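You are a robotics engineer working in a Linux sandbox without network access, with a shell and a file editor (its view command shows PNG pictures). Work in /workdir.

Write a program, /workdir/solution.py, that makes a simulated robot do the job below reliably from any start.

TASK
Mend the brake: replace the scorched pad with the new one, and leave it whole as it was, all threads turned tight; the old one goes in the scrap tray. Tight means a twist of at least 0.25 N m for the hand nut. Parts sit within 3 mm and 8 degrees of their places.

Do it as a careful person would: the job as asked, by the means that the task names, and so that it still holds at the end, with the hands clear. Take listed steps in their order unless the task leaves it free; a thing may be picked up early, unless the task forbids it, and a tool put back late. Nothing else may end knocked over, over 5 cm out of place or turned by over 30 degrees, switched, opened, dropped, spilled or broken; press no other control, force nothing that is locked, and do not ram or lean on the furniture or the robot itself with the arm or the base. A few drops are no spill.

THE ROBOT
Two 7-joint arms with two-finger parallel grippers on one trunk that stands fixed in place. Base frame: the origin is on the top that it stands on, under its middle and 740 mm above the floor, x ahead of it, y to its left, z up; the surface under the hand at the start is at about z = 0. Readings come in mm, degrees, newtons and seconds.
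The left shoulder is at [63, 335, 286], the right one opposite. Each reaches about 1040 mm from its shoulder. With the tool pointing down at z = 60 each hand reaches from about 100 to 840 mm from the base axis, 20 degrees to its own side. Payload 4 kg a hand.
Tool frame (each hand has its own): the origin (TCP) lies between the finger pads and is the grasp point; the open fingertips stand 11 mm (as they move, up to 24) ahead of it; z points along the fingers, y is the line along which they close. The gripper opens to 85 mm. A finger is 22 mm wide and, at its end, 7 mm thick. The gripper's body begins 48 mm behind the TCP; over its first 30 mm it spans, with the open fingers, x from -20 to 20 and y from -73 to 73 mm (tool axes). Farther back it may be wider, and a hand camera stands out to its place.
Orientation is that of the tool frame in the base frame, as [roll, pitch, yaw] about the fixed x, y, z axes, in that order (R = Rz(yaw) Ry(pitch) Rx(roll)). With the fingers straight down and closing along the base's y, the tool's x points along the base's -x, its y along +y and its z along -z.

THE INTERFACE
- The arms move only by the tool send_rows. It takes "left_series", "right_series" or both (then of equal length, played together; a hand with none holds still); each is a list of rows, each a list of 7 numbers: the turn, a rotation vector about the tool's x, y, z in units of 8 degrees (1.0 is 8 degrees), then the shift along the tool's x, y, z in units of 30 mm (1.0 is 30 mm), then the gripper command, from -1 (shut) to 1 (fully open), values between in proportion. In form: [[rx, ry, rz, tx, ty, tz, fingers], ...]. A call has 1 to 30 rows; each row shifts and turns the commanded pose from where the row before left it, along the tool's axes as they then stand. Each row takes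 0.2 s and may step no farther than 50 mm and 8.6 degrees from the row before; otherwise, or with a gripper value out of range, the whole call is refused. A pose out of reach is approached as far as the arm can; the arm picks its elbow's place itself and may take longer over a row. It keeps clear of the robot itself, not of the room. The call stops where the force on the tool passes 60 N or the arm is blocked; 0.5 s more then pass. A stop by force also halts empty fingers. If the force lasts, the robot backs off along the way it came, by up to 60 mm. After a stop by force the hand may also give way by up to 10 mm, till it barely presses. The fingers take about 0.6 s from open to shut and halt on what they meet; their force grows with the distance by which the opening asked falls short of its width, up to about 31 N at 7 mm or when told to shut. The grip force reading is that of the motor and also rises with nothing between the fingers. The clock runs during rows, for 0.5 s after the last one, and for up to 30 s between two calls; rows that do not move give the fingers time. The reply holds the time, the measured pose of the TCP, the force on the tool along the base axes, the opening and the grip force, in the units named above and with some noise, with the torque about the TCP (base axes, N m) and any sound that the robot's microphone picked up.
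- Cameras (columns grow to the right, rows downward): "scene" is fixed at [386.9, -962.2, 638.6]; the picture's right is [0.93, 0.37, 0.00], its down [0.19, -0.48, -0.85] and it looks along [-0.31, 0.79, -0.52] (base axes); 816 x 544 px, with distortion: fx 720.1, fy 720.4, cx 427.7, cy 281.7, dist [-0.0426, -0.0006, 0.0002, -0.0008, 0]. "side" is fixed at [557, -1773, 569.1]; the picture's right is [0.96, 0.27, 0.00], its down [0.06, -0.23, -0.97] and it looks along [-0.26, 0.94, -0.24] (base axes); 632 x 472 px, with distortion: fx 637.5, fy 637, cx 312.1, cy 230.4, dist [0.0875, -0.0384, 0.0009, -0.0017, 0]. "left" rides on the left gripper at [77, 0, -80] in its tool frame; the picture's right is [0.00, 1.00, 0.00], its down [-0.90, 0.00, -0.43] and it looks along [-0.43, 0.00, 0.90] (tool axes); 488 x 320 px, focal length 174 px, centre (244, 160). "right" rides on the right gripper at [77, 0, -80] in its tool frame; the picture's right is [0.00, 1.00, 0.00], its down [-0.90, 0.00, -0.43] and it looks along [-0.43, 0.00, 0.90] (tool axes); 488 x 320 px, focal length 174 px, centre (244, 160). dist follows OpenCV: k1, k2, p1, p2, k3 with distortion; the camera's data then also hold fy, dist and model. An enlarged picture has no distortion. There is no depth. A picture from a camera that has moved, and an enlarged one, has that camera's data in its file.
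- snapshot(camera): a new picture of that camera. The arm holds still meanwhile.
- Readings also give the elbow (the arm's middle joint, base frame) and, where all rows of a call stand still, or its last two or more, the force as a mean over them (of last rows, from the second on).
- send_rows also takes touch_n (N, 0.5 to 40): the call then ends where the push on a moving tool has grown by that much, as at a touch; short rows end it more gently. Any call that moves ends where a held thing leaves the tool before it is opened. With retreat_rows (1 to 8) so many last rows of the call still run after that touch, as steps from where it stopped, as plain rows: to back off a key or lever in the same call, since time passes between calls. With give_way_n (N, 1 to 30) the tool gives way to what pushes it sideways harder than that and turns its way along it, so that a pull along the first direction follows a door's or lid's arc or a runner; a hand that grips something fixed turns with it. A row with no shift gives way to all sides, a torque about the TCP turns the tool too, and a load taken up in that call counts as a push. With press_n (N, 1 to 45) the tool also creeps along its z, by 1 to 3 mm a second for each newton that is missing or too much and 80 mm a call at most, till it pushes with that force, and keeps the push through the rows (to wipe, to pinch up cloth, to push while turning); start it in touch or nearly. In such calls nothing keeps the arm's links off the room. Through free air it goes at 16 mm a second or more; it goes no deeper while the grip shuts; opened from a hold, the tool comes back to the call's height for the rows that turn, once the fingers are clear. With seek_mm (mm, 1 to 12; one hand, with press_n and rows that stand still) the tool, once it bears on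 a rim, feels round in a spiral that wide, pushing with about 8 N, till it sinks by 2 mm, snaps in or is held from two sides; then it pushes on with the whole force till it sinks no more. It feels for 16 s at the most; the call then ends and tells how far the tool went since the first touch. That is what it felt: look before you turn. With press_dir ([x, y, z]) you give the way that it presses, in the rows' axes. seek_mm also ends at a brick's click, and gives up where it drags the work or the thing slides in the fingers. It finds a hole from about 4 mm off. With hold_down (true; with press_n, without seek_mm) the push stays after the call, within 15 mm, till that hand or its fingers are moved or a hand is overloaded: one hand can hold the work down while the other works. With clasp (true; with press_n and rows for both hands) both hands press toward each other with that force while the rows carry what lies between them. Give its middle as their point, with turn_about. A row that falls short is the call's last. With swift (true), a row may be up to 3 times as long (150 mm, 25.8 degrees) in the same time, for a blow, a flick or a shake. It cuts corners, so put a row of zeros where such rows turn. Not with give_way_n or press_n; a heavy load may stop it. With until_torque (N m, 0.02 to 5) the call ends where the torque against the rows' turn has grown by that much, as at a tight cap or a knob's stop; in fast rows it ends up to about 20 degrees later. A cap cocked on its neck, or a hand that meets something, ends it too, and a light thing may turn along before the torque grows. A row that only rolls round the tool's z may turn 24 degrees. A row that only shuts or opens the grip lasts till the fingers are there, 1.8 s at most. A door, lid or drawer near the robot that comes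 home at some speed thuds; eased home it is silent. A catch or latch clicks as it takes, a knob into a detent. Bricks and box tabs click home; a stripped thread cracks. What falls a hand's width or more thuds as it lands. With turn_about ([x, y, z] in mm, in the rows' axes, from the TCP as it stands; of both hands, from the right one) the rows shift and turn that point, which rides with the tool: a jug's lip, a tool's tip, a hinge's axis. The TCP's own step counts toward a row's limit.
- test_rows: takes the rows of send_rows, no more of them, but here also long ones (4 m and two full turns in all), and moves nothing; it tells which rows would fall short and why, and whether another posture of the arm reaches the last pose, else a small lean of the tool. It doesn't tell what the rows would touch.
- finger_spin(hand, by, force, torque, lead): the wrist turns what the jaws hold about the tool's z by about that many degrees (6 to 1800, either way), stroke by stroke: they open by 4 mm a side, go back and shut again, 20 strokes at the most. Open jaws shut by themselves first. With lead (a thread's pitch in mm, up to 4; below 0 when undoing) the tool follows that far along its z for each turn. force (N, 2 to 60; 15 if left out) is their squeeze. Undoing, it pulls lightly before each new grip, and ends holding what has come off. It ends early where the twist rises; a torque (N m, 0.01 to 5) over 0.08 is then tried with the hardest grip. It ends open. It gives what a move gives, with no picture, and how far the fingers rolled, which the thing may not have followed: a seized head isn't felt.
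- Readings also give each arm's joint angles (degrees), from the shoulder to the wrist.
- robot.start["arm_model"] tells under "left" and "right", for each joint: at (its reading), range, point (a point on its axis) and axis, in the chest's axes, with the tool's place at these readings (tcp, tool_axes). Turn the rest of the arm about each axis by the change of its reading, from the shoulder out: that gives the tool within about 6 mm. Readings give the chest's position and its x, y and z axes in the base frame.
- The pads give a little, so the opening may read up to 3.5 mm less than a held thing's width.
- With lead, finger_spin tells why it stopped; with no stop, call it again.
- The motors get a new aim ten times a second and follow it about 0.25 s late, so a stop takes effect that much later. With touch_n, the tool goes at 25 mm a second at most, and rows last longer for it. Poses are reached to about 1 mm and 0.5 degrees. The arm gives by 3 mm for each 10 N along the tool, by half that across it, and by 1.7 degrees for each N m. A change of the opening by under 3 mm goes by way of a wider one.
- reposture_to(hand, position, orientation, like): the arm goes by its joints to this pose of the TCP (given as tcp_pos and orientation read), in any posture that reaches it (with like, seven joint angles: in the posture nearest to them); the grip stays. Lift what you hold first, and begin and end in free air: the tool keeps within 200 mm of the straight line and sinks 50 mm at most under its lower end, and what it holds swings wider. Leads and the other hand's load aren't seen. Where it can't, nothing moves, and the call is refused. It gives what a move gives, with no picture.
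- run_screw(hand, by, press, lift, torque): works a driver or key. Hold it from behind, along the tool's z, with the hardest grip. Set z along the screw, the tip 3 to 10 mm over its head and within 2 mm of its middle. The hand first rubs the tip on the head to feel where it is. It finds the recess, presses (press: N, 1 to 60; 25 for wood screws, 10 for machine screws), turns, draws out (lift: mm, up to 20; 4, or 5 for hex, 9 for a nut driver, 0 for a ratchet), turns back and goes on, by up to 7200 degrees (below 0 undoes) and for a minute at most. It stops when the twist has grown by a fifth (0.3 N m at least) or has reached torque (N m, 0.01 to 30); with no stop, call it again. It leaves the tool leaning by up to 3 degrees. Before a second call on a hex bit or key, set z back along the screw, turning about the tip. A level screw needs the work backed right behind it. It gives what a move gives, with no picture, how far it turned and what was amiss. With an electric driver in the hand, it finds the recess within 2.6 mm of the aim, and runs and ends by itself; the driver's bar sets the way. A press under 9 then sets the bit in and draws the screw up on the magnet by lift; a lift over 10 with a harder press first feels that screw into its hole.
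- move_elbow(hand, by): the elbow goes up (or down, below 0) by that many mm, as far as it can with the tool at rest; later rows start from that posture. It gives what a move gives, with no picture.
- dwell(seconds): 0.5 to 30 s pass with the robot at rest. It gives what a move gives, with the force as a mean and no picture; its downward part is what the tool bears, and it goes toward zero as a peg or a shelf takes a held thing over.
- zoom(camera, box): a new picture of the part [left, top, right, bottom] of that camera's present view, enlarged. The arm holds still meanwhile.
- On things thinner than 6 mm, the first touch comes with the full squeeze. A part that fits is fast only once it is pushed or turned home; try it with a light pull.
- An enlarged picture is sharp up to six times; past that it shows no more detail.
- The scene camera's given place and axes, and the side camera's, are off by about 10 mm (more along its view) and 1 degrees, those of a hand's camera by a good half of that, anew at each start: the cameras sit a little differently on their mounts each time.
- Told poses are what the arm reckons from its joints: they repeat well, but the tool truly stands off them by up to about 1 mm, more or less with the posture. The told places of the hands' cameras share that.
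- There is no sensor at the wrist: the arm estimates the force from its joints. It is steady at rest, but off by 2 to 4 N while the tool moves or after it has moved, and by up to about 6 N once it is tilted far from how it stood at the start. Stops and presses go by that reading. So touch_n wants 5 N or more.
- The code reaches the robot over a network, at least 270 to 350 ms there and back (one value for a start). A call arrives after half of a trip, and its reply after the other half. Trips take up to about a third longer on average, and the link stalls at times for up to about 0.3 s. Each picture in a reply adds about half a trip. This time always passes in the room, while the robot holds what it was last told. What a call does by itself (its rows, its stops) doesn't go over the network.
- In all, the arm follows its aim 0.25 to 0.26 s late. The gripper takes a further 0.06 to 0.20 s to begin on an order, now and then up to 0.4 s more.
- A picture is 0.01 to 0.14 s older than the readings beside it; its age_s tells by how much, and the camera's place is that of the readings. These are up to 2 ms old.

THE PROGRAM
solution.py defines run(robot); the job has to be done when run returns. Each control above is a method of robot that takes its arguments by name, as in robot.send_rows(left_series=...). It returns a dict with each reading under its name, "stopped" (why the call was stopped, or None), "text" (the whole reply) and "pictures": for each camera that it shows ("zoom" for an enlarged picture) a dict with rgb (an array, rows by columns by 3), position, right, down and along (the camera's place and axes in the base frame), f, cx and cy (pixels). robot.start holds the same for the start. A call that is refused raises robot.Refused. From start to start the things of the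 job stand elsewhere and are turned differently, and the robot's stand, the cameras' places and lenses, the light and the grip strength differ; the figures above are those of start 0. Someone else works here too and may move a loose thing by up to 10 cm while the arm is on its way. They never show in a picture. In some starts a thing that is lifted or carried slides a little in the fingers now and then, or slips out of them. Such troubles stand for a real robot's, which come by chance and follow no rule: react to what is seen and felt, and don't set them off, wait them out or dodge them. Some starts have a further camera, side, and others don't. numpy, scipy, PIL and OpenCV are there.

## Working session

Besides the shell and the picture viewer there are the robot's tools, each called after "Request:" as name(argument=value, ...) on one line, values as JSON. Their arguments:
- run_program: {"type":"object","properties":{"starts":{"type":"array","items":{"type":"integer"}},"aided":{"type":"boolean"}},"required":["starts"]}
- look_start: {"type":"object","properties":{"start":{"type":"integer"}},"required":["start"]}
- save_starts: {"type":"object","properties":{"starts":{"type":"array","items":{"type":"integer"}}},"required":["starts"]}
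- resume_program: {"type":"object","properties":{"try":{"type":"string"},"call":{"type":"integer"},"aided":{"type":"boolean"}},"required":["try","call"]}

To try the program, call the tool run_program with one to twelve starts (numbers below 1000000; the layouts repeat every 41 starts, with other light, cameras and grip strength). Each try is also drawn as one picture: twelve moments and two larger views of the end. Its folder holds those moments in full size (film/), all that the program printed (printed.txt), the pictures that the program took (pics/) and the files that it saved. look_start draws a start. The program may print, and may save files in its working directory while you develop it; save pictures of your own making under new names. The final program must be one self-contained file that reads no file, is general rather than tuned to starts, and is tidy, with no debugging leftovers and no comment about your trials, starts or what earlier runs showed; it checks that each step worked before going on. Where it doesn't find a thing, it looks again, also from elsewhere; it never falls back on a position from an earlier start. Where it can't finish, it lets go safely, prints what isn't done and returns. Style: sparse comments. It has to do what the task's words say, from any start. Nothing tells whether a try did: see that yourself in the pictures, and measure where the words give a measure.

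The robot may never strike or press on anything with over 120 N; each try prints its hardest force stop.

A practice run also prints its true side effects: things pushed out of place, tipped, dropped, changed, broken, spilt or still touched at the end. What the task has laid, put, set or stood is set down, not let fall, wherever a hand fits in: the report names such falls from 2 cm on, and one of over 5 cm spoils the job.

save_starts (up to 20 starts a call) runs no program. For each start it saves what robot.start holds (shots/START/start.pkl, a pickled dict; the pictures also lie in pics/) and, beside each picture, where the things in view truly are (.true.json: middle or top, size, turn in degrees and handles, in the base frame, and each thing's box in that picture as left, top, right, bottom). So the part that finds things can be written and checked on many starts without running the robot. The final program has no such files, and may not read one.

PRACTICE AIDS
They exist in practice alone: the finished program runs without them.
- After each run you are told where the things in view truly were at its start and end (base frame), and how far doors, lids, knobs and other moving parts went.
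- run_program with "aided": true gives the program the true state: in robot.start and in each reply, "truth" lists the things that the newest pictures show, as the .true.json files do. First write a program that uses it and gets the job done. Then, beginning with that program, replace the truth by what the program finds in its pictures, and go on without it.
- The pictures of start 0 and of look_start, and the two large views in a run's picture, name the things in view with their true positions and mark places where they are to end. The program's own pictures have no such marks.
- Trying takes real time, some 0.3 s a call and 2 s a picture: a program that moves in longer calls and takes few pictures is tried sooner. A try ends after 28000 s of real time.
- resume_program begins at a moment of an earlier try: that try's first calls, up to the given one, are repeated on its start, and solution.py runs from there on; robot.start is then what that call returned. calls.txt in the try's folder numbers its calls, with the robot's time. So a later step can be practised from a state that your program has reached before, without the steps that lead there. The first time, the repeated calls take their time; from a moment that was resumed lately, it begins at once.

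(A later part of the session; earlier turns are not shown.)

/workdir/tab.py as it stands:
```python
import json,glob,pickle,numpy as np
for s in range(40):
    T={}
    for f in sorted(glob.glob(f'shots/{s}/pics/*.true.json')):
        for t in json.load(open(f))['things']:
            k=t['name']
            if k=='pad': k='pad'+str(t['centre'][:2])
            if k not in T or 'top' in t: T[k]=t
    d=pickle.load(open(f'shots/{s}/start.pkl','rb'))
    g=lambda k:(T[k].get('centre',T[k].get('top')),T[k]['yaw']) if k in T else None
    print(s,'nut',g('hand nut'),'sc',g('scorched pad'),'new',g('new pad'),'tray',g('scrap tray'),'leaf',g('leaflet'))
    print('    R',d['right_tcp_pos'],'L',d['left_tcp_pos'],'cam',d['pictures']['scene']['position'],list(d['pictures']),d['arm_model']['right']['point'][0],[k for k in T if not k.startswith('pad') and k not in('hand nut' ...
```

```bash
cd /workdir && cat src/e_job.py
```

```text
# ---------------------------------------------------------------- the job

HOVER = 38.0
ABOVE_SHAFT = 119.0
THREAD_START = 102.0
TIGHT = 0.6
TRIES = 4
LEANS = np.array([0.0, -6, 6, -12, 12, -18, 18, -25, 25])


class Job:
    def __init__(self, robot):
        self.robot, self.room = robot, Room()
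        readings = dict(robot.start)
        left, right = self.arms = [Arm(robot, readings, self.room, name) for name in ("left", "right")]
        left.other, right.other = right, left
        self.main = None
        self.pocket = self.pocket_grasp = self.reserved = None
        self.spin = dict.fromkeys(STACK, 0.0)
        self.laid = {}

    def repeat(self, step, *args):
        for attempt in range(1, TRIES + 1):
            try:
                return step(*args)
            except Trouble as trouble:
                print(f"{trouble} (attempt {attempt} of {TRIES})")
                if attempt == TRIES:
                    raise

    @property
    def stud(self):
        return at(self.room.brake)

    # ---- looking

    def fixed_views(self):
        names = [name for name in ("scene", "side") if name in self.robot.start["pictures"]]
        return [View(self.robot.snapshot(camera=name)["pictures"][name]) for name in names]

    def overlook(self, arm, spot, used=()):
        """Brings the hand's camera high over a bench place, away from the places `used` before."""
        dx, dy, heading = grid(span(300, 60), span(300, 60), HEADINGS[::2]).T
        goals = np.c_[spot[0] + dx, spot[1] + dy, 0 * dx + 300, heading, 0 * dx]
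        eye = goals[:, :3] + tool_axes(heading, 0 * dx) @ HAND_CAMERA
        sight = at(spot, 25) + np.linspace(0.1, 0.9, 12)[:, None] * (eye - at(spot, 25))[:, None]
        blocked = np.min([to_mast(sight), arm.other.to_arm(sight), self.room.gap(sight) + 10]
                         + [to_shoulder(sight, shoulder) for shoulder in self.room.shoulders], (0, 2)) < 5
        cost = (0.3 * norm((goals[:, :3] - 70 * level(heading) - at(spot))[:, :2]) + 150 * blocked
                + 0.1 * norm(goals[:, :3] - arm.pose()[:3]))
        for place in used:
            cost += np.maximum(160 - norm(eye - place), 0)
        return arm.approach(goals, cost) is not None

    def survey(self):
        room, pictures = self.room, self.robot.start["pictures"]
        views = [View(pictures[name]) for name in ("scene", "side") if name in pictures]
        views += [arm.view(pictures[arm.name]) for arm in self.arms]
        for arm in self.arms:
            _, y, _, heading, _ = arm.pose()
            arm.send(arm.rows_to(np.array([250, np.clip(y, -500, 500), 380, heading, 0])))
            arm.calibrate()
        views += [arm.look() for arm in self.arms] + self.fixed_views()
        found = vote(views, brake_look)
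        if not found:
            raise Trouble("the brake is not in sight")
        near = found[0]
        self.main = max(self.arms, key=lambda arm: norm(arm.shoulder[:2] - near))
        self.main.other.stand_aside([near])
        close = self.look_round(near)
        views += close + self.fixed_views()
        brake, met = max((align(view, WHOLE_BRAKE, at(near), 45, 5, np.arange(0.0, 90, 7.5)) for view in close),
                         key=lambda result: result[1])
        note("brake", near, brake, met)
        if met < 0.4:
            raise Trouble("the brake is not where it seemed to be")
        room.leaflet = find_leaflet(views, brake)
        brake[2] += 90 * np.round(wrap(room.leaflet[2] - brake[2]) / 90)
        room.brake = brake
        for view in views:
            view.hide(in_base(LEAFLET_SOLID, room.leaflet))
        self.find_tray(views)
        room.surveyed = True
        self.find(NEW_PAD, views)

    def look_round(self, spot):
        arm, views = self.main, []
        out = bearing(spot - arm.shoulder[:2])
        side = np.sign(arm.polar(arm.pose())[3])
        for twist in side * np.array([115, 0, -115]):
            back, across, turn = grid(np.arange(0.0, 220, 40), span(80, 40), span(30, 10)).T
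            tcp = at(spot, 305) - back[:, None] * level(out) + across[:, None] * level(out + 90)
            if arm.approach(np.c_[tcp, out + twist + turn, 0 * turn], 0.3 * np.hypot(back, across) + abs(turn)) is not None:
                views.append(arm.look())
        if not views:
            raise Trouble("no hand gets over the brake")
        return views

    def find_tray(self, views):
        used = []
        for _ in range(TRIES):
            for near in vote(views, tray_look, count=2):
                results = [align(view, TRAY, at(near), 24, 4, np.arange(0.0, 180, 5)) for view in views
                           if not view.fixed and view.shown("red", at(near) + patch(30, 20))[0] > 0.5]
                tray, met = max(results, key=lambda result: result[1], default=(None, 0))
                note("tray", near, tray, met)
                if met > 0.5:
                    self.room.tray = tray
                    return
            self.overlook(self.main, (vote(views, tray_look) or [self.stud])[0], used)
            views = views + [self.bench_view(self.main)]
            used.append(views[-1].eye)
        raise Trouble("the scrap tray is not in sight")

    def bench_view(self, arm):
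        view = arm.look()
        view.hide(in_base(LEAFLET_SOLID, self.room.leaflet))
        return view

    def find(self, part, views=()):
        """Searches the bench for a part."""
        room, views, used = self.room, list(views), []
        last = room.loose.pop(part, self.stud)

        def likely(spots):
            apart = norm(spots - last)
            return (room.gap(spots + 20 * UP) > 0) * (np.exp(-apart / 300) if part is not NEW_PAD else 1)

        for attempt in range(TRIES):
            if attempt or not views:
                self.overlook(self.main, last, used)
                views = views[-3:] + [self.bench_view(self.main)] + self.fixed_views()
                used.append(views[-1].eye)
            for near in vote(views, part_look(part), likely, 2):
                self.overlook(self.main, near, used if attempt else ())
                seen = measure_standing(self.main.look(at(near, 10), 50 + part.radius), part, near, 40)
                if seen is not None:
                    room.loose[part] = at(seen)
                    return
        raise Trouble(f"the {part.name} is not to be found")

    def sight(self, arm, part, spot, half=12.0):
        """Measures a part from close above; None if it does not stand within `half` of the spot."""
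        view = arm.look(spot + part.height / 2 * UP, part.radius + half + 8)
        seen = measure_standing(view, part, spot, half, spot[2])
        return None if seen is None else at(seen, spot[2])

    # ---- picking up and setting down

    def pick(self, arm, part, leans):
        """Takes a part from the bench; False if the arm cannot get at it."""
        room = self.room
        for _ in range(TRIES):
            spot = room.loose[part]
            goals = grasps(part, spot, np.r_[HEADINGS, self.laid.get(part, 0.0)], leans)
            cost = 2 * abs(goals[:, 4]) + (0.2 * abs(wrap(goals[:, 3] - self.laid[part])) if part in self.laid else 0)
            goal = arm.approach(goals, cost, HOVER, [part], part.width + 18)
            if goal is None:
                return False
            seen = self.sight(arm, part, spot)
            if seen is None:
                seen = measure_standing(self.bench_view(arm), part, spot, 112)
                if seen is None:
                    self.find(part)
                else:
                    room.loose[part] = at(seen)
                continue
            room.loose[part] = seen
            if norm(seen - spot) > 8:
                continue
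            goal[:3] += seen - spot
            arm.line(raised(goal, HOVER - 12))
            if arm.feel_down(goal) and arm.pose()[2] > goal[2] + 3:
                arm.line(raised(goal, HOVER))
                continue
            try:
                arm.shut(part, seen)
            except Trouble:
                arm.line(raised(goal, HOVER))
                continue
            del room.loose[part]
            self.spin[part] = self.spin.get(part, 0.0) - goal[3]
            record(arm, "gripped")
            arm.rise(HOVER)
            return True
        raise Trouble(f"the {part.name} could not be gripped")

    def set_down(self, arm, spots, cost):
        part = arm.hold.part
        goals = arm.hold.poses(spots, HEADINGS)
        goal = arm.go(goals, np.repeat(cost, len(HEADINGS)), HOVER, [part], None)
        record(arm, "before set down")
        arm.feel_down(raised(goal, -8), 7)
        spot = arm.underside()
        if spot[2] > 6:
            arm.line(raised(goal, HOVER))
            raise Trouble(f"something is in the way of the {part.name}")
        arm.open(part.width + 18)
        self.room.loose[part], self.laid[part] = at(spot), goal[3]
        self.spin[part] = self.spin.get(part, 0.0) + goal[3]
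        arm.line(raised(goal, HOVER))
        seen = self.sight(arm, part, at(spot))
        if seen is not None:
            self.room.loose[part] = seen
        else:
            self.find(part)

    def parking(self, arm, part, lean=0.0):
        """Free spots where the arm can grip the part again, with their costs."""
        spots, cost = self.room.free_spots(part)
        cost = cost + arm.detour(spots)
        order = np.argsort(cost)
        good = []
        for some in np.array_split(order, len(order) // 60 + 1):
            spare = arm.spare(grasps(part, spots[some], HEADINGS[::2], [lean]), HOVER, [part], part.width + 18)
            spare = spare.reshape(len(some), -1).max(1)
            good += [(i, cost[i] + 2 * max(20 - s, 0)) for i, s in zip(some, spare) if s > 5]
            if len(good) > 60:
                break
        if not good:
            raise Trouble(f"there is no room for the {part.name}")
        index, cost = zip(*sorted(good, key=lambda pair: pair[1])[:60])
        return spots[list(index)], np.array(cost)

    # ---- the nut

    def centre_on_nut(self):
        arm = self.main
        low, high = self.swing()
        goals = grasps(NUT, self.stud + NUT.seat * UP, np.linspace(low, high, 10), [0.0])
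        arm.go(goals, 0.5 * (goals[:, 3] - low), 45, (), NUT.width + 16)
        seen = self.sight(arm, NUT, self.stud + NUT.seat * UP, 8)
        brake, met = align(arm.look(self.stud + 40 * UP, 105), WHOLE_BRAKE, self.room.brake, 4, 2)
        note("centre", self.room.brake, seen, brake, met)
        if seen is None:
            raise Trouble("the hand nut is not in sight")
        self.room.brake[:2] = seen[:2]

    def swing(self):
        """The headings between which the hand can turn the nut."""
        arm = self.main
        headings = bearing(self.stud - arm.shoulder) + np.arange(-150.0, 151, 5)
        spare = arm.spare(grasps(NUT, self.stud + NUT.seat * UP, headings, [0.0]), 45, ["brake", "shaft"], NUT.width + 16)
        for count in range(37, 8, -2):
            worst = np.lib.stride_tricks.sliding_window_view(spare, count).min(1)
            merit = np.minimum(worst, 25) - 0.1 * abs(np.arange(len(worst)) - len(worst) / 2)
            if worst.max() > (8 if count > 19 else 2):
                first = np.where(worst > 2, merit, -99).argmax()
                return headings[first], headings[first + count - 1]
        raise Trouble("there is no room to turn the nut")

    def nut_pose(self, height, heading):
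        return grasps(NUT, self.stud + height * UP, [heading], [0.0])[0]

    def return_stroke(self, height, heading):
        """Opens the fingers and turns them back to the heading, round the nut at this height."""
        arm = self.main
        middle = bearing(self.stud - arm.shoulder)
        now = arm.pose(arm.aim)[3]
        arm.hold, arm.opening = None, NUT.width + 14
        rows = [arm.row()] + arm.rows_to(self.nut_pose(height, now))
        arm.send(rows + arm.rows_round(wrap(heading - middle) - wrap(now - middle), 0.0))

    def stroke(self, heading, push=0.0, pull=0.0, **options):
        """Grips the nut and turns it to the heading; gives how far it turned, and how the call ended."""
        arm = self.main
        middle = bearing(self.stud - arm.shoulder)
        before = wrap(arm.pose(arm.aim)[3] - middle)
        angle = wrap(heading - middle) - before
        arm.opening = SHUT
        rows = [arm.row()] + [arm.row(shift=(0, 0, push))] * bool(push) + arm.rows_round(angle, PITCH * angle / 360)
        if pull:
            rows += [arm.row(shift=(0, 0, -push - pull))] + [arm.row()] * 3
        ended = arm.send(rows, **options)
        if abs(arm.read("gripper_width") - NUT.width) > 4:
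            raise Trouble("the fingers missed the hand nut")
        return wrap(arm.pose()[3] - middle) - before, ended

    def follows_pull(self, height, pull):
        return self.main.pose()[2] - self.nut_pose(height, 0)[2] > 0.55 * pull

    def unscrew(self):
        arm, height, pull = self.main, NUT.seat, 6.0
        self.centre_on_nut()
        low, high = self.swing()
        goal = self.nut_pose(height, arm.pose(arm.aim)[3])
        arm.line(raised(goal, 28))
        arm.feel_down(goal)
        while height < THREAD_START + 4:
            self.return_stroke(height, low)
            angle, ended = self.stroke(high, pull=pull)
            if angle < 20:
                raise Trouble("the hand cannot turn the nut")
            height += PITCH * angle / 360
            if ended:
                high = low + angle - 8
            elif self.follows_pull(height, pull):
                arm.note_hold(NUT, at(arm.pose(), height + arm.pose()[2] - self.nut_pose(height, 0)[2]))
                return
        raise Trouble("the nut does not come off")

    def screw_on(self):
        arm, pull = self.main, 6.0
        low, high = self.swing()
        goals = arm.hold.poses(self.stud + THREAD_START * UP, np.linspace(low + 40, high, 8))
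        goal = arm.go(goals, high - goals[:, 3], ABOVE_SHAFT - THREAD_START, ["brake", "shaft"])
        record(arm, "before nut")
        arm.feel_down(raised(goal, -6), 7)
        note("nut touch", arm.underside())
        if arm.underside()[2] > THREAD_START + 1.2:
            arm.seek(4)
            note("nut seek", arm.underside())
        start = arm.pose()[2]
        angle, _ = self.stroke(low, push=4.0, pull=pull)
        note("nut first", angle, arm.pose()[2] - start)
        if arm.pose()[2] - start > 0.4 * pull:
            arm.rise(ABOVE_SHAFT - arm.underside()[2])
            raise Trouble("the nut has not caught the thread")
        self.room.stack.append(NUT)
        height = THREAD_START + PITCH * angle / 360
        while height > NUT.seat - 3:
            self.return_stroke(height, high)
            angle, ended = self.stroke(low, until_torque=0.4)
            height += PITCH * angle / 360
            if ended == "touch" and height < NUT.seat + 2:
                break
            if ended == "short":
                low = high + angle + 8
        note("nut down", height)
        self.return_stroke(NUT.seat, (low + high) / 2)

    def tighten(self):
        arm = self.main
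        for _ in range(TRIES):
            reply = self.robot.finger_spin(hand=arm.name, by=540, force=40, torque=TIGHT, lead=PITCH)
            arm.readings.update(reply)
            arm.aim, arm.opening = arm.tool(), float(arm.read("gripper_width"))
            if "rose to the torque" in (reply["stopped"] or ""):
                arm.rise(45)
                return
        raise Trouble("the nut does not get tight")

    # ---- taking apart

    def take_off(self, part):
        arm, room = self.main, self.room
        if part in room.stack:
            seat = self.stud + part.seat * UP
            if part is NUT:
                self.unscrew()
            else:
                goals = grasps(part, seat, HEADINGS, [0.0])
                goal = arm.go(goals, 0.0, ABOVE_SHAFT - part.seat - part.tips, ["brake", "shaft"], part.width + 16)
                arm.line(raised(goal, part.height + 4))
                arm.feel_down(goal)
                arm.shut(part, seat)
                self.spin[part] = -goal[3]
            room.stack.remove(part)
            room.loose.pop(part, None)
            record(arm, "gripped")
            arm.rise(ABOVE_SHAFT - arm.underside()[2])
        if arm.hold:
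            self.set_down(arm, *self.parking(arm, part))
        else:
            self.find(part)

    def look_in_brake(self):
        """A view of the open brake, and the places of its six pads."""
        arm = self.main
        goals = np.c_[np.tile(self.stud + 165 * UP, (len(HEADINGS), 1)), HEADINGS, 0 * HEADINGS]
        goals[:, :3] -= 25 * level(HEADINGS)
        arm.go(goals)
        view = arm.look(self.stud + 35 * UP, 85)
        place, met = align(view, OPEN_BRAKE, self.stud, 2, 2, np.arange(0.0, 60, 3))
        note("open brake", place, met)
        if met < 0.4:
            raise Trouble("the pads are not in sight")
        return view, in_base(POCKETS, [*self.stud[:2], place[2]]) + NEW_PAD.seat * UP

    def pocket_headings(self):
        out = bearing(self.pocket - self.stud)
        return np.r_[out + span(6, 6), out + 180 + span(6, 6)]

    def take_old_pad(self):
        arm = self.main
        view, pockets = self.look_in_brake()
        sound, seen = view.shown("orange", pockets[:, None] + patch(9, NEW_PAD.height))
        note("pads", sound, seen)
        if np.sort(sound)[1] - sound.min() < 0.3:
            raise Trouble("no scorched pad is in sight")
        self.pocket = pockets[sound.argmin()]
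        goals = grasps(OLD_PAD, self.pocket, self.pocket_headings(), LEANS[abs(LEANS) < 15])
        askew = abs(wrap(2 * (goals[:, 3] - bearing(self.pocket - self.stud)))) / 2
        goal = arm.go(goals, 1.5 * abs(goals[:, 4]) + 2 * askew, 32, ["brake"], OLD_PAD.width + 10)
        seen = self.sight(arm, OLD_PAD, self.pocket, 5)
        note("old pad", self.pocket, seen)
        if seen is not None and norm(seen - self.pocket) < 3:
            goal[:3] += seen - self.pocket
            self.pocket = seen
        arm.line(raised(goal, 20))
        if arm.feel_down(goal) and arm.pose()[2] > goal[2] + 4:
            arm.line(raised(goal, 32))
            raise Trouble("the fingers do not get round the scorched pad")
        arm.shut(OLD_PAD, self.pocket)
        self.pocket_grasp = goal
        record(arm, "gripped")
        arm.rise(32)

    def scrap(self):
        arm, room = self.main, self.room
        if self.pocket_grasp is None:
            self.take_old_pad()
        elif not arm.hold:
            self.find(OLD_PAD)
            if not self.pick(arm, OLD_PAD, LEANS):
                raise Trouble("the scorched pad is out of reach")
        for _ in range(TRIES):
            tray = room.tray
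            spots = in_base(np.c_[grid(span(24, 12), span(12, 12)), np.zeros(15)], tray) + TRAY_FLOOR * UP
            tilts = np.array([0.0, -8, 8, -16, 16, 22, 28, 34, 40])
            goals = arm.hold.poses(spots, HEADINGS, arm.hold.lean + tilts)
            tilt = abs(goals[:, 4] - arm.hold.lean)
            goals[:, 2] += OLD_PAD.radius * np.sin(np.radians(tilt))
            cost = 1.5 * tilt + 0.6 * np.repeat(norm(spots - at(tray, TRAY_FLOOR)), len(HEADINGS) * len(tilts))
            goal = arm.go(goals, cost, 75, ["tray"])
            self.find_tray([self.bench_view(arm)])
            if norm(room.tray[:2] - tray[:2]) < 12 and abs(wrap(2 * (room.tray[2] - tray[2]))) < 30:
                break
        goal[:2] += room.tray[:2] - tray[:2]
        record(arm, "before tray")
        arm.line(raised(goal, 40))
        arm.feel_down(raised(goal, -8), 7)
        spot = arm.underside()
        if arm.pose()[2] > goal[2] + 12:
            arm.line(raised(goal, 75))
            raise Trouble("the scorched pad has not reached the tray's floor")
        arm.open(OLD_PAD.width + 12)
        arm.line(raised(goal, 60), 15)
        seen = self.sight(arm, OLD_PAD, at(spot, TRAY_FLOOR), 24)
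        note("in tray", spot, seen)

    # ---- putting together

    def fetch_new_pad(self, lean):
        """Brings the new pad to where the main arm can grip it with this lean."""
        main, helper = self.main, self.main.other
        spots, cost = self.parking(main, NEW_PAD, lean)
        if self.pick(main, NEW_PAD, LEANS):
            self.set_down(main, spots, cost)
            return
        main.stand_aside([self.room.loose[NEW_PAD], spots[0]])
        if not self.pick(helper, NEW_PAD, LEANS):
            raise Trouble("the new pad is out of reach")
        self.set_down(helper, spots, cost)
        helper.stand_aside([self.stud, self.room.loose[NEW_PAD]])

    def fit_new_pad(self):
        arm, lean = self.main, self.pocket_grasp[4]
        if not arm.hold:
            if NEW_PAD not in self.room.loose:
                self.find(NEW_PAD)
            if not self.pick(arm, NEW_PAD, [lean]):
                self.fetch_new_pad(lean)
                if not self.pick(arm, NEW_PAD, [lean]):
                    raise Trouble("the new pad is out of reach")
        goals = arm.hold.poses(self.pocket, self.pocket_headings())
        goal = arm.go(goals, abs(wrap(goals[:, 3] - self.pocket_grasp[3])), 32, ["brake"])
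        record(arm, "before pocket")
        arm.line(raised(goal, 18))
        arm.feel_down(raised(goal, -5), 7)
        note("pad touch", arm.underside())
        if arm.underside()[2] > NEW_PAD.seat + 2:
            arm.seek()
            note("pad seek", arm.underside())
        if arm.underside()[2] > NEW_PAD.seat + 5:
            arm.rise(25)
            raise Trouble("the new pad has not gone into its pocket")
        arm.open(NEW_PAD.width + 10)
        arm.rise(32)
        seen = self.sight(arm, NEW_PAD, self.pocket, 5)
        note("pad seated", self.pocket, seen)

    def put_on(self, part):
        arm = self.main
        if not arm.hold and not self.pick(arm, part, [0.0]):
            raise Trouble(f"the {part.name} is out of reach")
        if part is NUT:
            self.screw_on()
            return
        seat = self.stud + part.seat * UP
        goals = arm.hold.poses(seat, np.r_[HEADINGS, -self.spin[part]])
        cost = 0.5 * abs(wrap(goals[:, 3] + self.spin[part]))
        goal = arm.go(goals, cost, ABOVE_SHAFT - part.seat, ["brake", "shaft"])
        record(arm, "before shaft")
        arm.feel_down(raised(goal, -6), 10)
        note("ring touch", arm.underside())
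        if arm.underside()[2] > part.seat + 5:
            arm.seek(7)
            arm.feel_down(np.r_[arm.pose(arm.aim)[:2], raised(goal, -6)[2:]], 10)
            note("ring seek", arm.underside())
        if arm.underside()[2] > part.seat + 7:
            arm.rise(ABOVE_SHAFT - arm.underside()[2])
            raise Trouble(f"the {part.name} does not go down the shaft")
        arm.open(part.width + 16)
        self.room.stack.append(part)
        arm.line(raised(goal, ABOVE_SHAFT - part.seat))
        seen = self.sight(arm, part, seat, 5)
        note("seated", seat, seen)

    def check_brake(self):
        seen = self.sight(self.main, NUT, self.stud + NUT.seat * UP, 5)
        note("final", self.stud, seen)

    def steps(self):
        yield "find the things", self.survey
        self.room.loose[PLATE] = self.parking(self.main, PLATE)[0][0]
        for part in STACK[::-1]:
            yield f"take off the {part.name}", self.take_off, part
        yield "put the scorched pad in the tray", self.scrap
        yield "fit the new pad", self.fit_new_pad
        for part in STACK:
            yield f"put back the {part.name}", self.put_on, part
        yield "tighten the nut", self.tighten
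        yield "check the brake", self.check_brake
        self.main.rise(40)


def run(robot):
    job = Job(robot)
    for name, step, *args in job.steps():
        note("STEP", name)
        try:
            job.repeat(step, *args)
        except (Trouble, robot.Refused) as trouble:
            print(f"Not done: {name}, and what follows it ({trouble}).")
            return
    print("The brake is mended.")
```

```bash
cd /workdir && cat src/z_dev.py && cat dev/load.py dev/util.py dev/L dev/dry.py && ls dev runs && python tab.py | head -60
```

```text
# ======== development only
import time as _time, traceback as _tb, pickle as _pickle
np.set_printoptions(precision=1, suppress=True, linewidth=220)
_S = {"clock": 0, "n": 0, "truth": {}, "rec": []}


def _fmt(a):
    return "%.2f" % a if isinstance(a, (float, np.floating)) else str(a)


def note(*a):
    _print("[%d %.0f]" % (_S["n"], _S["clock"]), *map(_fmt, a), file=_log, flush=True)


_print, _log = print, open("log.txt", "w")


def print(*a):
    note("PRINT", *a)
    _print("[%d]" % _S["n"], *[str(x)[-300:] for x in a])


def dropped(arm, part, spot):
    arm.robot.dwell(seconds=1.5)
    for c in (arm.name, "scene"):
        arm.robot.snapshot(camera=c)
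    t = _S["truth"].get(part.name)
    note("DROP", part.name, "from", spot, "truth", t and (t["centre"], t["foot_top_z"], t["tilt"], t["yaw"]))


def record(arm, tag):
    part = arm.hold.part
    pic = arm.picture(arm.underside() + part.height / 2 * UP, part.radius + 14 if part is not PLATE else 40)
    t = _S["truth"].get(part.name)
    note("rec", tag, part.name, "w", arm.read("gripper_width"), "under", arm.underside(), "truth", t and (t["centre"], t["foot_top_z"], t["tilt"]))
    _S["rec"].append(dict(tag=tag, part=part.name, pic={**pic, "rgb": np.asarray(pic["rgb"], np.uint8)}, shift=arm.shift, mount=arm.mount,
                          w=float(arm.read("gripper_width")), offset=arm.hold.offset, lean=arm.hold.lean, truth=t, n=_S["n"]))


class _Spy:
    def __init__(self, robot):
        self._r, self.start, self.Refused = robot, robot.start, robot.Refused

    def __getattr__(self, name):
        def call(**kw):
            r = getattr(self._r, name)(**kw)
            _S["n"] += 1
            _S["clock"] = r.get("clock", _S["clock"])
            for t in r.get("truth", []):
                if "centre" in t:
                    old = _S["truth"].get(t["name"])
                    if old and t["name"] != "pad" and norm(np.subtract(old["centre"], t["centre"])) > 8 and max(old["foot_top_z"][0], t["foot_top_z"][0]) < 2:
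                        note("MOVED", t["name"], old["centre"], t["centre"], old["yaw"], t["yaw"], "last seen", old["n"])
                    t["n"] = _S["n"]
                    _S["truth"][t["name"]] = t
            if name == "test_rows":
                if "fall short" in r["text"]:
                    note("   test:", r["text"][:170])
            elif name not in ("zoom", "snapshot"):
                h = kw.get("hand") or ("left" if "left_series" in kw else "right")
                extra = [l[:150] for l in r["text"].split("\n") if not l.startswith(("left_", "right_", "chest", "clock")) and "joints allow" not in l]
                opts = {k: v for k, v in kw.items() if not k.endswith("series") and k not in ("hand", "press_dir")}
                note("  ", name[:4], h[0], len(kw.get(h + "_series", [])), opts or "", r[h + "_tcp_pos"], np.array(r[h + "_orientation"]), "F", r[h + "_contact_force"],
                     "Tz", r[h + "_torque"][2], "w", r[h + "_gripper_width"], "q3", r[h + "_joint angles"][2], extra or "")
            return r
        return call


_run = run


def run(robot):
    try:
        _run(_Spy(robot))
    except Exception:
        print(_tb.format_exc())
    if _S["rec"]:
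        _pickle.dump(_S["rec"], open("rec.pkl", "wb"))
from util import *
import re,os,sol
sol.note=lambda *a:None
def load(run):
    """pictures of a run: list of dict(n,file,arm,w,notes), plus mounts"""
    d='/workdir/runs/'+run; f=d+'/log.txt' if os.path.exists(d+'/log.txt') else d+'/printed.txt'
    lines=[l for l in open(f) if l.startswith('[')]
    calls=[l.split() for l in open(d+'/calls.txt') if l.split() and l.split()[0].isdigit()]
    files=[x[:-4] for x in sorted(glob.glob(d+'/pics/*.png')) if '/000_' not in x]
    ns=[int(c[0]) for c in calls if c[3] in('zoom','snapshot')]
    assert len(ns)==len(files),(len(ns),len(files))
    out=[]; 
    ev=[(int(l[1:].split()[0]),l) for l in lines]
    for n,fn in zip(ns,files):
        W={'l':85.,'r':85.}; P={}; M={}
        for k,l in ev:
            if k>n: break
            m=re.search(r'(send|fing|move) ([lr]) \d+ (\{.*?\})? ?\[([^\]]*)\].* w ([\d.]+)',l)
            if m: W[m[2]]=float(m[5]); P[m[2]]=np.array([float(x) for x in m[4].split(',')])
            m=re.search(r'mount (\w)\w+ \[[^\]]*\] \[([^\]]*)\]',l)
            if m: M[m[1]]=np.array([float(x) for x in m[2].split()])
        c=json.load(open(fn+'.json'))
        fixed='scene' in fn or 'side' in fn
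        a=None if fixed else min(P,key=lambda h:norm(P[h]-tool_of(c)[1]))
        out.append(dict(n=n,file=fn,arm=a,w=W.get(a),mount=M.get(a),notes=[l.split('] ',1)[1].strip() for k,l in ev if k==n]))
    return out
def shift_of(run,a):
    d='/workdir/runs/'+run; s=int(run.split('start')[1]); st=start(s); name={'l':'left','r':'right'}[a]
    return np.array(st[name+'_tcp_pos'])-tool_of(st['pictures'][name])[1]
_sh={}
def view(run,e,mount=None):
    c=pic(e['file'])
    if e['arm'] is None: return View(c)
    if (run,e['arm']) not in _sh: _sh[run,e['arm']]=shift_of(run,e['arm'])
    v=View(c,_sh[run,e['arm']],e['mount'] if mount is None else mount)
    for s in finger_solids(e['w']): v.hide(s@v.tool[0].T+v.tool[1])
    return v
RUNS=sorted(os.path.basename(d) for d in glob.glob('/workdir/runs/01[23]_*'))
PARTS={p.name:p for p in (*STACK,OLD_PAD,NEW_PAD)}
import sys,json,glob,pickle,time,cv2,numpy as np
np.set_printoptions(precision=1,suppress=True,linewidth=200)
src=''.join(open(f).read() for f in sorted(glob.glob('/workdir/src/[a-y]_*.py')))
open('/workdir/dev/sol.py','w').write(src)
from sol import *
def truth(s):
    T={}
    for f in sorted(glob.glob(f'/workdir/shots/{s}/pics/*.true.json')):
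        for t in json.load(open(f))['things']:
            T[t['name']]=np.array([*t.get('centre',t.get('top'))[:2],t['yaw']])
    return T
def start(s): return pickle.load(open(f'/workdir/shots/{s}/start.pkl','rb'))
def pic(f):
    c=json.load(open(f+'.json')); c['rgb']=cv2.imread(f+'.png')[:,:,::-1]; return c
def tool_of(c):
    C=np.array([c['right'],c['down'],c['along']]).T; N=np.array([[0,1,0],[-.9027,0,-.4304],[-.4304,0,.9027]]).T
    R=C@N.T; return R,np.array(c['position'])-R@[77,0,-80]
def draw(v,body,axes,origin,im=None,col=(0,255,0),k=1):
    if im is None:
        im=(255*v.rgb[:,:,::-1]**.7*(0.6+0.4*v.free[...,None])).astype(np.uint8).copy(); im=cv2.resize(im,None,fx=k,fy=k)
    for u in v.project(body.edges(v,axes,origin)[0]@axes.T+origin): cv2.circle(im,(int((u[0]+.5)*k),int((u[1]+.5)*k)),1 if k>1 else 0,col,-1)
    return im
def tile(ims,cols,out='/workdir/pics/t.png',k=1):
    h=max(i.shape[0] for i in ims); w=max(i.shape[1] for i in ims)
    ims=[np.pad(i,((0,h-i.shape[0]),(0,w-i.shape[1]),(0,0))) for i in ims]
    while len(ims)%cols: ims.append(ims[0]*0)
    im=np.vstack([np.hstack(ims[i:i+cols]) for i in range(0,len(ims),cols)])
    cv2.imwrite(out,cv2.resize(im,None,fx=k,fy=k,interpolation=cv2.INTER_AREA))
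#!/bin/bash
# L run from to
awk -v a=$2 -v b=$3 '{n=substr($1,2)+0} n>=a && n<=b' /workdir/runs/$1/log.txt | sed -e 's/the commanded pose.*//; s/ q3 [-0-9.]*//; s/the force on the tool changed.*/touch/; s/  */ /g; s/ Tz [-0-9.]*//' | cut -c1-${4:-170}
"""Planner dry run: perfect kinematic robot, vision replaced by truth."""
from util import *
import sol, traceback, io, contextlib
LEAF={3:None}
class Fake:
    class Refused(Exception): pass
    def __init__(s,n):
        s.start=start(n); s.r={k:v for k,v in s.start.items() if k not in('pictures',)}; s.t=0; s.width=None; s.log=[]
        s.P={h:(Rotation.from_euler('xyz',s.r[h+'_orientation'],degrees=True).as_matrix(),np.array(s.r[h+'_tcp_pos'])) for h in('left','right')}
    def upd(s,h):
        R,p=s.P[h]; s.r[h+'_tcp_pos']=p; s.r[h+'_orientation']=Rotation.from_matrix(R).as_euler('xyz',degrees=True)
        sh=np.array([60,330 if h=='left' else -330,286.]); w=p-WRIST*R[:,2]; s.r[h+'_elbow']=highest_elbow(sh,w)
        q=list(s.r[h+'_joint angles']); q[6]=wrap(bearing(R[:,1])+90-bearing(w-sh))*(-1 if h=='left' else 1); s.r[h+'_joint angles']=q
    def send_rows(s,**kw):
        h='left' if 'left_series' in kw else 'right'; R,p=s.P[h]; rows=kw[h+'_series']; assert len(rows)<=30
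        st=None; p0=p
        for r in rows:
            r=np.array(r); assert norm(r[3:6])*30<=50 and (norm(r[:3])*8<=8.6 or (r[0]==r[1]==0 and abs(r[2])*8<=24)),r
            p=p+R@r[3:6]*30; R=R@Rotation.from_rotvec(r[:3]*8,degrees=True).as_matrix(); s.t+=.2
        arm=[a for a in s.job.arms if a.name==h][0]
        if 'touch_n' in kw and arm.hold: p=p+6*UP; st="row's line"
        s.P[h]=R,p; s.upd(h); s.t+=.9; w=(rows[-1][6]+1)*42.5
        s.r[h+'_gripper_width']=w if w>1 else s.width
        return {**s.r,'stopped':st,'text':''}
    def test_rows(s,**kw):
        assert len(list(kw.values())[0])<=30; return {'text':''}
    def move_elbow(s,hand,by): s.upd(hand); return s.r
    def finger_spin(s,**kw): return {**s.r,'stopped':'rose to the torque'}
def dry(n,verbose=False):
    T=truth(n); f=Fake(n); sol.note=lambda *a:None; sol.record=lambda *a:None; sol.dropped=sol.record
    class J(Job):
        def survey(s):
            room=s.room
            for arm in s.arms:
                _,y,_,hd,_=arm.pose(); arm.send(arm.rows_to(np.array([250,np.clip(y,-500,500),380,hd,0])))
            near=T['hand nut'][:2]; s.main=max(s.arms,key=lambda a:norm(a.shoulder[:2]-near)); s.main.other.stand_aside([near]); v=s.look_round(near)
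            f.log.append('views %d park %s'%(len(v),s.main.other.polar(s.main.other.pose())[:2]))
            room.brake=T['hand nut'].copy(); room.tray=T['scrap tray']
            room.leaflet=T.get('leaflet',np.array([near[0]-260,near[1],90.])); room.surveyed=True; room.loose[NEW_PAD]=at(T['new pad'])
            assert s.overlook(s.main,room.loose[NEW_PAD])
        def sight(s,arm,part,spot,half=0): return spot
        def find_tray(s,v): pass
        def bench_view(s,a): pass
        def centre_on_nut(s):
            low,high=s.swing(); f.log.append('swing %d'%(high-low))
            goals=grasps(NUT,s.stud+NUT.seat*UP,np.linspace(low,high,10),[0.0]); s.main.go(goals,0.5*(goals[:,3]-low),45,(),NUT.width+16)
        def follows_pull(s,h,p): return h>102
        def stroke(s,hd,push=0,pull=0,**o):
            f.width=NUT.width; a,e=Job.stroke(s,hd,push,0 if push else pull); return a,('touch' if o and s.main.pose()[2]<119 else e)
        def look_in_brake(s):
            goals=np.c_[np.tile(s.stud+165*UP,(24,1)),HEADINGS,0*HEADINGS]; goals[:,:3]-=25*level(HEADINGS); s.main.go(goals)
            class V:
                def shown(_,c,p): d=np.eye(6)[POCKET]; return (d if c=='black' else 1-d),1
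            return V(),in_base(POCKETS,s.room.brake)+22*UP
        def set_down(s,arm,spots,cost):
            p=arm.hold.part; Job.set_down(s,arm,spots,cost); f.log.append('%s:%s %s'%(arm.name[0],p.name.split()[-1],s.room.loose[p][:2].round().astype(int)))
        def repeat(s,step,*a): return step(*a)
    Arm.look=lambda *a:None; Arm.calibrate=lambda *a:None
    def shut(a,part,spot): f.width=part.width; a.open(SHUT); a.note_hold(part,spot)
    Arm.shut=shut; Arm.seek=lambda a,w=0:None
    t0=time.time(); job=J(f); f.job=job; res='ok'
    try:
        for name,step,*args in job.steps():
            step(*args)
            if step==job.scrap: f.log.append('lean %d tray %d'%(job.pocket_grasp[4],job.main.pose()[4]))
    except Exception as e: res='FAIL %s: %s'%(name,e if isinstance(e,Trouble) else traceback.format_exc())
    print(n,res,'%.0fs cpu %.0f'%(f.t,time.time()-t0),'; '.join(f.log),flush=True); return job
POCKET=5
if __name__=='__main__':
    for n in eval(sys.argv[1]): dry(n)
dev:
L
d0.txt
d1.txt
dbg.py
dry.py
e1.py
e2.py
e3.py
e4.py
e5.py
explib.py
load.py
mapv.py
measure.py
measure2.py
shape.py
shape2.py
sol.py
t_coarse.py
t_f.py
t_fine.py
tile.py
util.py

runs:
002_start1
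005_start45
006_start45
007_start45
008_start4
008_start45
009_start45
010_start4
011_start4
012_start10
012_start2
012_start4
012_start7
013_start0
013_start1
013_start11
013_start12
013_start13
013_start17
013_start19
013_start21
013_start28
013_start3
013_start5
013_start8
0 nut ([106.0, -177.0, 102.0], -45.0) sc ([95.0, -219.0, 32.0], -45.0) new ([150.0, -355.0, 10.0], 147.0) tray ([259.0, -286.0, 4.0], -175.0) leaf ([323.0, -2.0, 133.0], -39.0)
    R [395.3, -486.5, 394.9] L [543.4, -2.7, 312.6] cam [ 386.9 -962.2  638.6] ['scene', 'right', 'left', 'side'] [60.0, -330.0, -128.3] [] [120.0, 120.0, 21.0] [42.0, 41.0, 18.0]
1 nut ([212.0, -283.0, 102.0], -45.0) sc ([201.0, -325.0, 32.0], -45.0) new ([446.0, -549.0, 10.0], -177.0) tray ([343.0, -363.0, 4.0], 52.0) leaf ([412.0, -86.0, 133.0], -30.0)
    R [383.4, -500.2, 330.6] L [459.7, -8.6, 368.1] cam [  619.6 -1049.8   624.3] ['scene', 'right', 'left', 'side'] [60.0, -330.0, -128.3] [] [120.0, 120.0, 21.0] [42.0, 41.0, 18.0]
2 nut ([150.0, 50.0, 102.0], -90.0) sc ([112.0, 28.0, 32.0], -90.0) new ([183.0, -79.0, 10.0], -158.0) tray ([210.0, -250.0, 4.0], -90.0) leaf ([476.0, -12.0, 133.0], -102.0)
    R [495.8, -224.4, 297.0] L [446.4, 111.1, 293.0] cam [-697.4 -862.2 1212. ] ['scene', 'right', 'left', 'side'] [60.0, -330.0, -128.3] [] [120.0, 120.0, 21.0] [42.0, 41.0, 18.0]
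3 nut ([50.0, -150.0, 102.0], 90.0) sc ([88.0, -128.0, 32.0], 90.0) new ([188.0, -91.0, 10.0], 75.0) tray ([167.0, 112.0, 4.0], 65.0) leaf None
    R [413.0, -521.3, 372.3] L [536.6, -86.2, 266.1] cam [1023.2  476.   845.4] ['scene', 'right', 'left', 'side'] [60.0, -330.0, -128.3] [] [120.0, 120.0, 21.0] [42.0, 41.0, 18.0]
4 nut ([212.0, -283.0, 102.0], -45.0) sc ([201.0, -325.0, 32.0], -45.0) new ([368.0, -346.0, 10.0], 86.0) tray ([467.0, -453.0, 4.0], -45.0) leaf ([381.0, -88.0, 133.0], -29.0)
    R [405.4, -465.7, 389.1] L [458.1, -40.5, 368.7] cam [  812.  -1198.6   764.9] ['scene', 'right', 'left', 'side'] [60.0, -330.0, -128.3] [] [120.0, 120.0, 21.0] [42.0, 41.0, 18.0]
5 nut ([212.0, -283.0, 102.0], -45.0) sc ([201.0, -325.0, 32.0], -45.0) new ([270.0, -402.0, 10.0], 105.0) tray ([370.0, -511.0, 4.0], 14.0) leaf ([340.0, -122.0, 133.0], -36.0)
    R [434.7, -572.7, 337.2] L [541.9, -40.6, 309.6] cam [ 38.8 335.8 663. ] ['scene', 'right', 'left', 'side'] [60.0, -330.0, -128.3] [] [120.0, 120.0, 21.0] [42.0, 41.0, 18.0]
6 nut ([212.0, -283.0, 102.0], -45.0) sc ([201.0, -325.0, 32.0], -45.0) new ([275.0, -480.0, 10.0], 177.0) tray ([467.0, -453.0, 4.0], -45.0) leaf ([358.0, -115.0, 133.0], -43.0)
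    R [489.9, -535.9, 323.9] L [458.2, -33.2, 360.2] cam [ 365.  -948.1  785.5] ['scene', 'right', 'left', 'side'] [60.0, -330.0, -128.3] [] [120.0, 120.0, 21.0] [42.0, 41.0, 18.0]
7 nut ([212.0, 283.0, 102.0], -135.0) sc None new ([363.0, 327.0, 10.0], 89.0) tray ([131.0, 120.0, 4.0], 85.0) leaf ([466.0, 93.0, 133.0], -148.0)
    R [368.4, 72.9, 394.9] L [378.1, 391.3, 334.1] cam [438.8 863.8 691.1] ['scene', 'right', 'left', 'side'] [60.0, -330.0, -128.3] [] [120.0, 120.0, 21.0] [42.0, 41.0, 18.0]
8 nut ([150.0, 50.0, 102.0], -90.0) sc ([112.0, 28.0, 32.0], -90.0) new ([3.0, -109.0, 10.0], 116.0) tray ([113.0, -116.0, 4.0], -173.0) leaf ([490.0, 19.0, 133.0], -85.0)
    R [340.3, -161.5, 394.9] L [341.2, 158.3, 383.2] cam [-538.2 -969.4  453.7] ['scene', 'right', 'left', 'side'] [60.0, -330.0, -128.3] [] [120.0, 120.0, 21.0] [42.0, 41.0, 18.0]
9 nut ([212.0, -283.0, 102.0], -45.0) sc ([201.0, -325.0, 32.0], -45.0) new ([316.0, -453.0, 10.0], -156.0) tray ([467.0, -453.0, 4.0], -45.0) leaf ([395.0, -35.0, 133.0], -29.0)
    R [450.1, -521.4, 310.3] L [543.2, -15.1, 313.3] cam [ 990.9 -551.7  650. ] ['scene', 'right', 'left', 'side'] [60.0, -330.0, -128.3] [] [120.0, 120.0, 21.0] [42.0, 41.0, 18.0]
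10 nut ([150.0, -150.0, 102.0], -90.0) sc None new ([30.0, -153.0, 10.0], 12.0) tray ([210.0, -450.0, 4.0], -90.0) leaf ([405.0, -279.0, 133.0], -86.0)
    R [425.8, -440.5, 360.0] L [538.5, -71.4, 292.2] cam [-528.6  920.6 1056.6] ['scene', 'right', 'left', 'side'] [60.0, -330.0, -128.3] [] [120.0, 120.0, 21.0] [42.0, 41.0, 18.0]
11 nut ([177.0, -248.0, 102.0], -45.0) sc ([165.0, -290.0, 32.0], -45.0) new ([176.0, -457.0, 10.0], 138.0) tray ([308.0, -368.0, 4.0], 25.0) leaf ([421.0, -115.0, 133.0], -57.0)
    R [453.1, -474.7, 382.2] L [543.3, -14.6, 317.0] cam [  203.9 -1174.2   363.3] ['scene', 'right', 'left', 'side'] [60.0, -330.0, -128.3] [] [120.0, 120.0, 21.0] [42.0, 41.0, 18.0]
12 nut ([150.0, 150.0, 102.0], -90.0) sc ([112.0, 128.0, 32.0], -90.0) new ([227.0, 22.0, 10.0], -146.0) tray ([210.0, -150.0, 4.0], -90.0) leaf ([476.0, 195.0, 133.0], -77.0)
    R [372.8, 43.9, 352.2] L [417.1, 467.9, 362.4] cam [-733.9  731.7  809. ] ['scene', 'right', 'left', 'side'] [60.0, -330.0, -128.3] [] [120.0, 120.0, 21.0] [42.0, 41.0, 18.0]
13 nut ([212.0, -283.0, 102.0], -45.0) sc ([201.0, -325.0, 32.0], -45.0) new ([256.0, -526.0, 10.0], 86.0) tray ([467.0, -453.0, 4.0], -45.0) leaf ([389.0, -47.0, 133.0], -44.0)
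    R [407.8, -426.6, 327.5] L [458.6, -39.8, 365.6] cam [ 258.4 -976.1  781.2] ['scene', 'right', 'left', 'side'] [60.0, -330.0, -128.3] [] [120.0, 120.0, 21.0] [42.0, 41.0, 18.0]
14 nut ([212.0, -283.0, 102.0], -45.0) sc ([201.0, -325.0, 32.0], -45.0) new ([392.0, -369.0, 10.0], -156.0) tray ([225.0, -486.0, 4.0], -32.0) leaf ([435.0, -176.0, 133.0], -42.0)
    R [472.1, -562.7, 288.1] L [453.9, -73.3, 357.1] cam [  470.4 -1106.3   638.4] ['scene', 'right', 'left', 'side'] [60.0, -330.0, -128.3] [] [120.0, 120.0, 21.0] [42.0, 41.0, 18.0]
15 nut ([141.0, -212.0, 102.0], -45.0) sc ([130.0, -255.0, 32.0], -45.0) new ([275.0, -437.0, 10.0], -116.0) tray ([396.0, -382.0, 4.0], -45.0) leaf ([294.0, 62.0, 133.0], -43.0)
    R [374.2, -502.9, 375.3] L [452.8, -80.3, 336.5] cam [  396.4 -1216.8   866.5] ['scene', 'right', 'left', 'side'] [60.0, -330.0, -128.3] [] [120.0, 120.0, 21.0] [42.0, 41.0, 18.0]
16 nut ([150.0, 150.0, 102.0], -90.0) sc None new ([118.0, 23.0, 10.0], 167.0) tray ([210.0, -150.0, 4.0], -90.0) leaf ([499.0, 121.0, 133.0], -98.0)
    R [374.2, 42.8, 342.6] L [425.9, 607.1, 333.6] cam [ 468.3 -549.9  676.7] ['scene', 'right', 'left', 'side'] [60.0, -330.0, -128.3] [] [120.0, 120.0, 21.0] [42.0, 41.0, 18.0]
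17 nut ([100.0, -200.0, 102.0], 90.0) sc ([138.0, -178.0, 32.0], 90.0) new ([234.0, -37.0, 10.0], 59.0) tray ([134.0, 35.0, 4.0], -103.0) leaf None
    R [389.7, -494.8, 351.8] L [459.7, -9.7, 396.5] cam [-96.  -12.2 788.7] ['scene', 'right', 'left', 'side'] [60.0, -330.0, -128.3] [] [120.0, 120.0, 21.0] [42.0, 41.0, 18.0]
18 nut ([212.0, -283.0, 102.0], -45.0) sc ([201.0, -325.0, 32.0], -45.0) new ([229.0, -540.0, 10.0], -142.0) tray ([381.0, -381.0, 4.0], 155.0) leaf ([527.0, -160.0, 133.0], -36.0)
    R [346.0, -522.7, 392.0] L [459.3, -19.5, 396.5] cam [  479.2 -1337.3   951.2] ['scene', 'right', 'left', 'side'] [60.0, -330.0, -128.3] [] [120.0, 120.0, 21.0] [42.0, 41.0, 18.0]
19 nut ([150.0, -50.0, 102.0], -90.0) sc None new ([46.0, -190.0, 10.0], 178.0) tray ([205.0, -235.0, 4.0], 10.0) leaf ([466.0, -34.0, 133.0], -100.0)
    R [454.2, -469.3, 303.5] L [458.9, -30.6, 378.1] cam [-292.   460.9  663.6] ['scene', 'right', 'left', 'side'] [60.0, -330.0, -128.3] [] [120.0, 120.0, 21.0] [42.0, 41.0, 18.0]
20 nut ([50.0, -150.0, 102.0], 90.0) sc ([88.0, -128.0, 32.0], 90.0) new ([173.0, -124.0, 10.0], -169.0) tray ([156.0, 20.0, 4.0], -133.0) leaf None
    R [430.2, -617.3, 290.7] L [452.3, -85.2, 311.2] cam [645.8 668.2 855.8] ['scene', 'right', 'left', 'side'] [60.0, -330.0, -128.3] [] [120.0, 120.0, 21.0] [42.0, 41.0, 18.0]
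21 nut ([71.0, -141.0, 102.0], -45.0) sc ([59.0, -184.0, 32.0], -45.0) new ([174.0, -279.0, 10.0], 152.0) tray ([325.0, -311.0, 4.0], -45.0) leaf ([242.0, 40.0, 133.0], -44.0)
    R [410.1, -474.9, 327.7] L [456.5, -56.3, 395.9] cam [ 324.4 -772.5  796.8] ['scene', 'right', 'left', 'side'] [60.0, -330.0, -128.3] [] [120.0, 120.0, 21.0] [42.0, 41.0, 18.0]
22 nut ([212.0, -283.0, 102.0], -45.0) sc ([201.0, -325.0, 32.0], -45.0) new ([247.0, -542.0, 10.0], -160.0) tray ([375.0, -381.0, 4.0], 8.0) leaf ([456.0, -79.0, 133.0], -60.0)
    R [472.7, -610.8, 299.8] L [455.5, -62.5, 395.4] cam [   14.2 -1431.5   812.2] ['scene', 'right', 'left', 'side'] [60.0, -330.0, -128.3] [] [120.0, 120.0, 21.0] [42.0, 41.0, 18.0]
23 nut ([212.0, -283.0, 102.0], -45.0) sc ([201.0, -325.0, 32.0], -45.0) new ([291.0, -422.0, 10.0], 164.0) tray ([467.0, -453.0, 4.0], -45.0) leaf ([448.0, -113.0, 133.0], -52.0)
    R [343.3, -524.6, 377.5] L [453.5, -75.6, 348.4] cam [ 225.3 -921.7  746.8] ['scene', 'right', 'left', 'side'] [60.0, -330.0, -128.3] [] [120.0, 120.0, 21.0] [42.0, 41.0, 18.0]
24 nut ([141.0, -212.0, 102.0], -45.0) sc ([130.0, -255.0, 32.0], -45.0) new ([244.0, -306.0, 10.0], -99.0) tray ([240.0, -459.0, 4.0], 130.0) leaf ([388.0, -108.0, 133.0], -42.0)
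    R [398.8, -571.0, 335.7] L [543.4, -12.0, 312.2] cam [  361.  -1295.9   870.7] ['scene', 'right', 'left', 'side'] [60.0, -330.0, -128.3] [] [120.0, 120.0, 21.0] [42.0, 41.0, 18.0]
25 nut ([212.0, -283.0, 102.0], -45.0) sc ([201.0, -325.0, 32.0], -45.0) new ([329.0, -215.0, 10.0], -62.0) tray ([291.0, -560.0, 4.0], -64.0) leaf ([363.0, -23.0, 133.0], -38.0)
    R [423.5, -622.0, 302.6] L [536.2, -87.2, 265.3] cam [  349.5 -1029.4   739.6] ['scene', 'right', 'left', 'side'] [60.0, -330.0, -128.3] [] [120.0, 120.0, 21.0] [42.0, 41.0, 18.0]
26 nut ([50.0, -150.0, 102.0], 90.0) sc ([88.0, -128.0, 32.0], 90.0) new ([185.0, 152.0, 10.0], -165.0) tray ([194.0, -12.0, 4.0], -149.0) leaf None
    R [383.6, -534.2, 363.4] L [543.2, -10.6, 294.1] cam [644.4 398.6 723.1] ['scene', 'right', 'left', 'side'] [60.0, -330.0, -128.3] [] [120.0, 120.0, 21.0] [42.0, 41.0, 18.0]
27 nut ([106.0, -177.0, 102.0], -45.0) sc None new ([215.0, -124.0, 10.0], -84.0) tray ([254.0, -420.0, 4.0], -26.0) leaf ([385.0, -16.0, 133.0], -62.0)
    R [397.6, -485.5, 377.9] L [537.6, -79.0, 297.1] cam [-1124.5   411.8   581.4] ['scene', 'right', 'left', 'side'] [60.0, -330.0, -128.3] [] [120.0, 120.0, 21.0] [42.0, 41.0, 18.0]
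28 nut ([212.0, 283.0, 102.0], -135.0) sc ([170.0, 294.0, 32.0], -135.0) new ([2.0, 123.0, 10.0], -84.0) tray ([112.0, 151.0, 4.0], 47.0) leaf ([488.0, 147.0, 133.0], -129.0)
    R [376.1, 13.2, 339.2] L [361.6, 550.0, 390.0] cam [-766.2  -33.   819. ] ['scene', 'right', 'left', 'side'] [60.0, -330.0, -128.3] [] [120.0, 120.0, 21.0] [42.0, 41.0, 18.0]
29 nut ([212.0, -283.0, 102.0], -45.0) sc ([201.0, -325.0, 32.0], -45.0) new ([238.0, -445.0, 10.0], 158.0) tray ([467.0, -453.0, 4.0], -45.0) leaf ([399.0, -85.0, 133.0], -25.0)
    R [404.6, -625.9, 337.4] L [459.7, -9.5, 381.2] cam [ 895.6 -598.6  796.3] ['scene', 'right', 'left', 'side'] [60.0, -330.0, -128.3] [] [120.0, 120.0, 21.0] [42.0, 41.0, 18.0]
```

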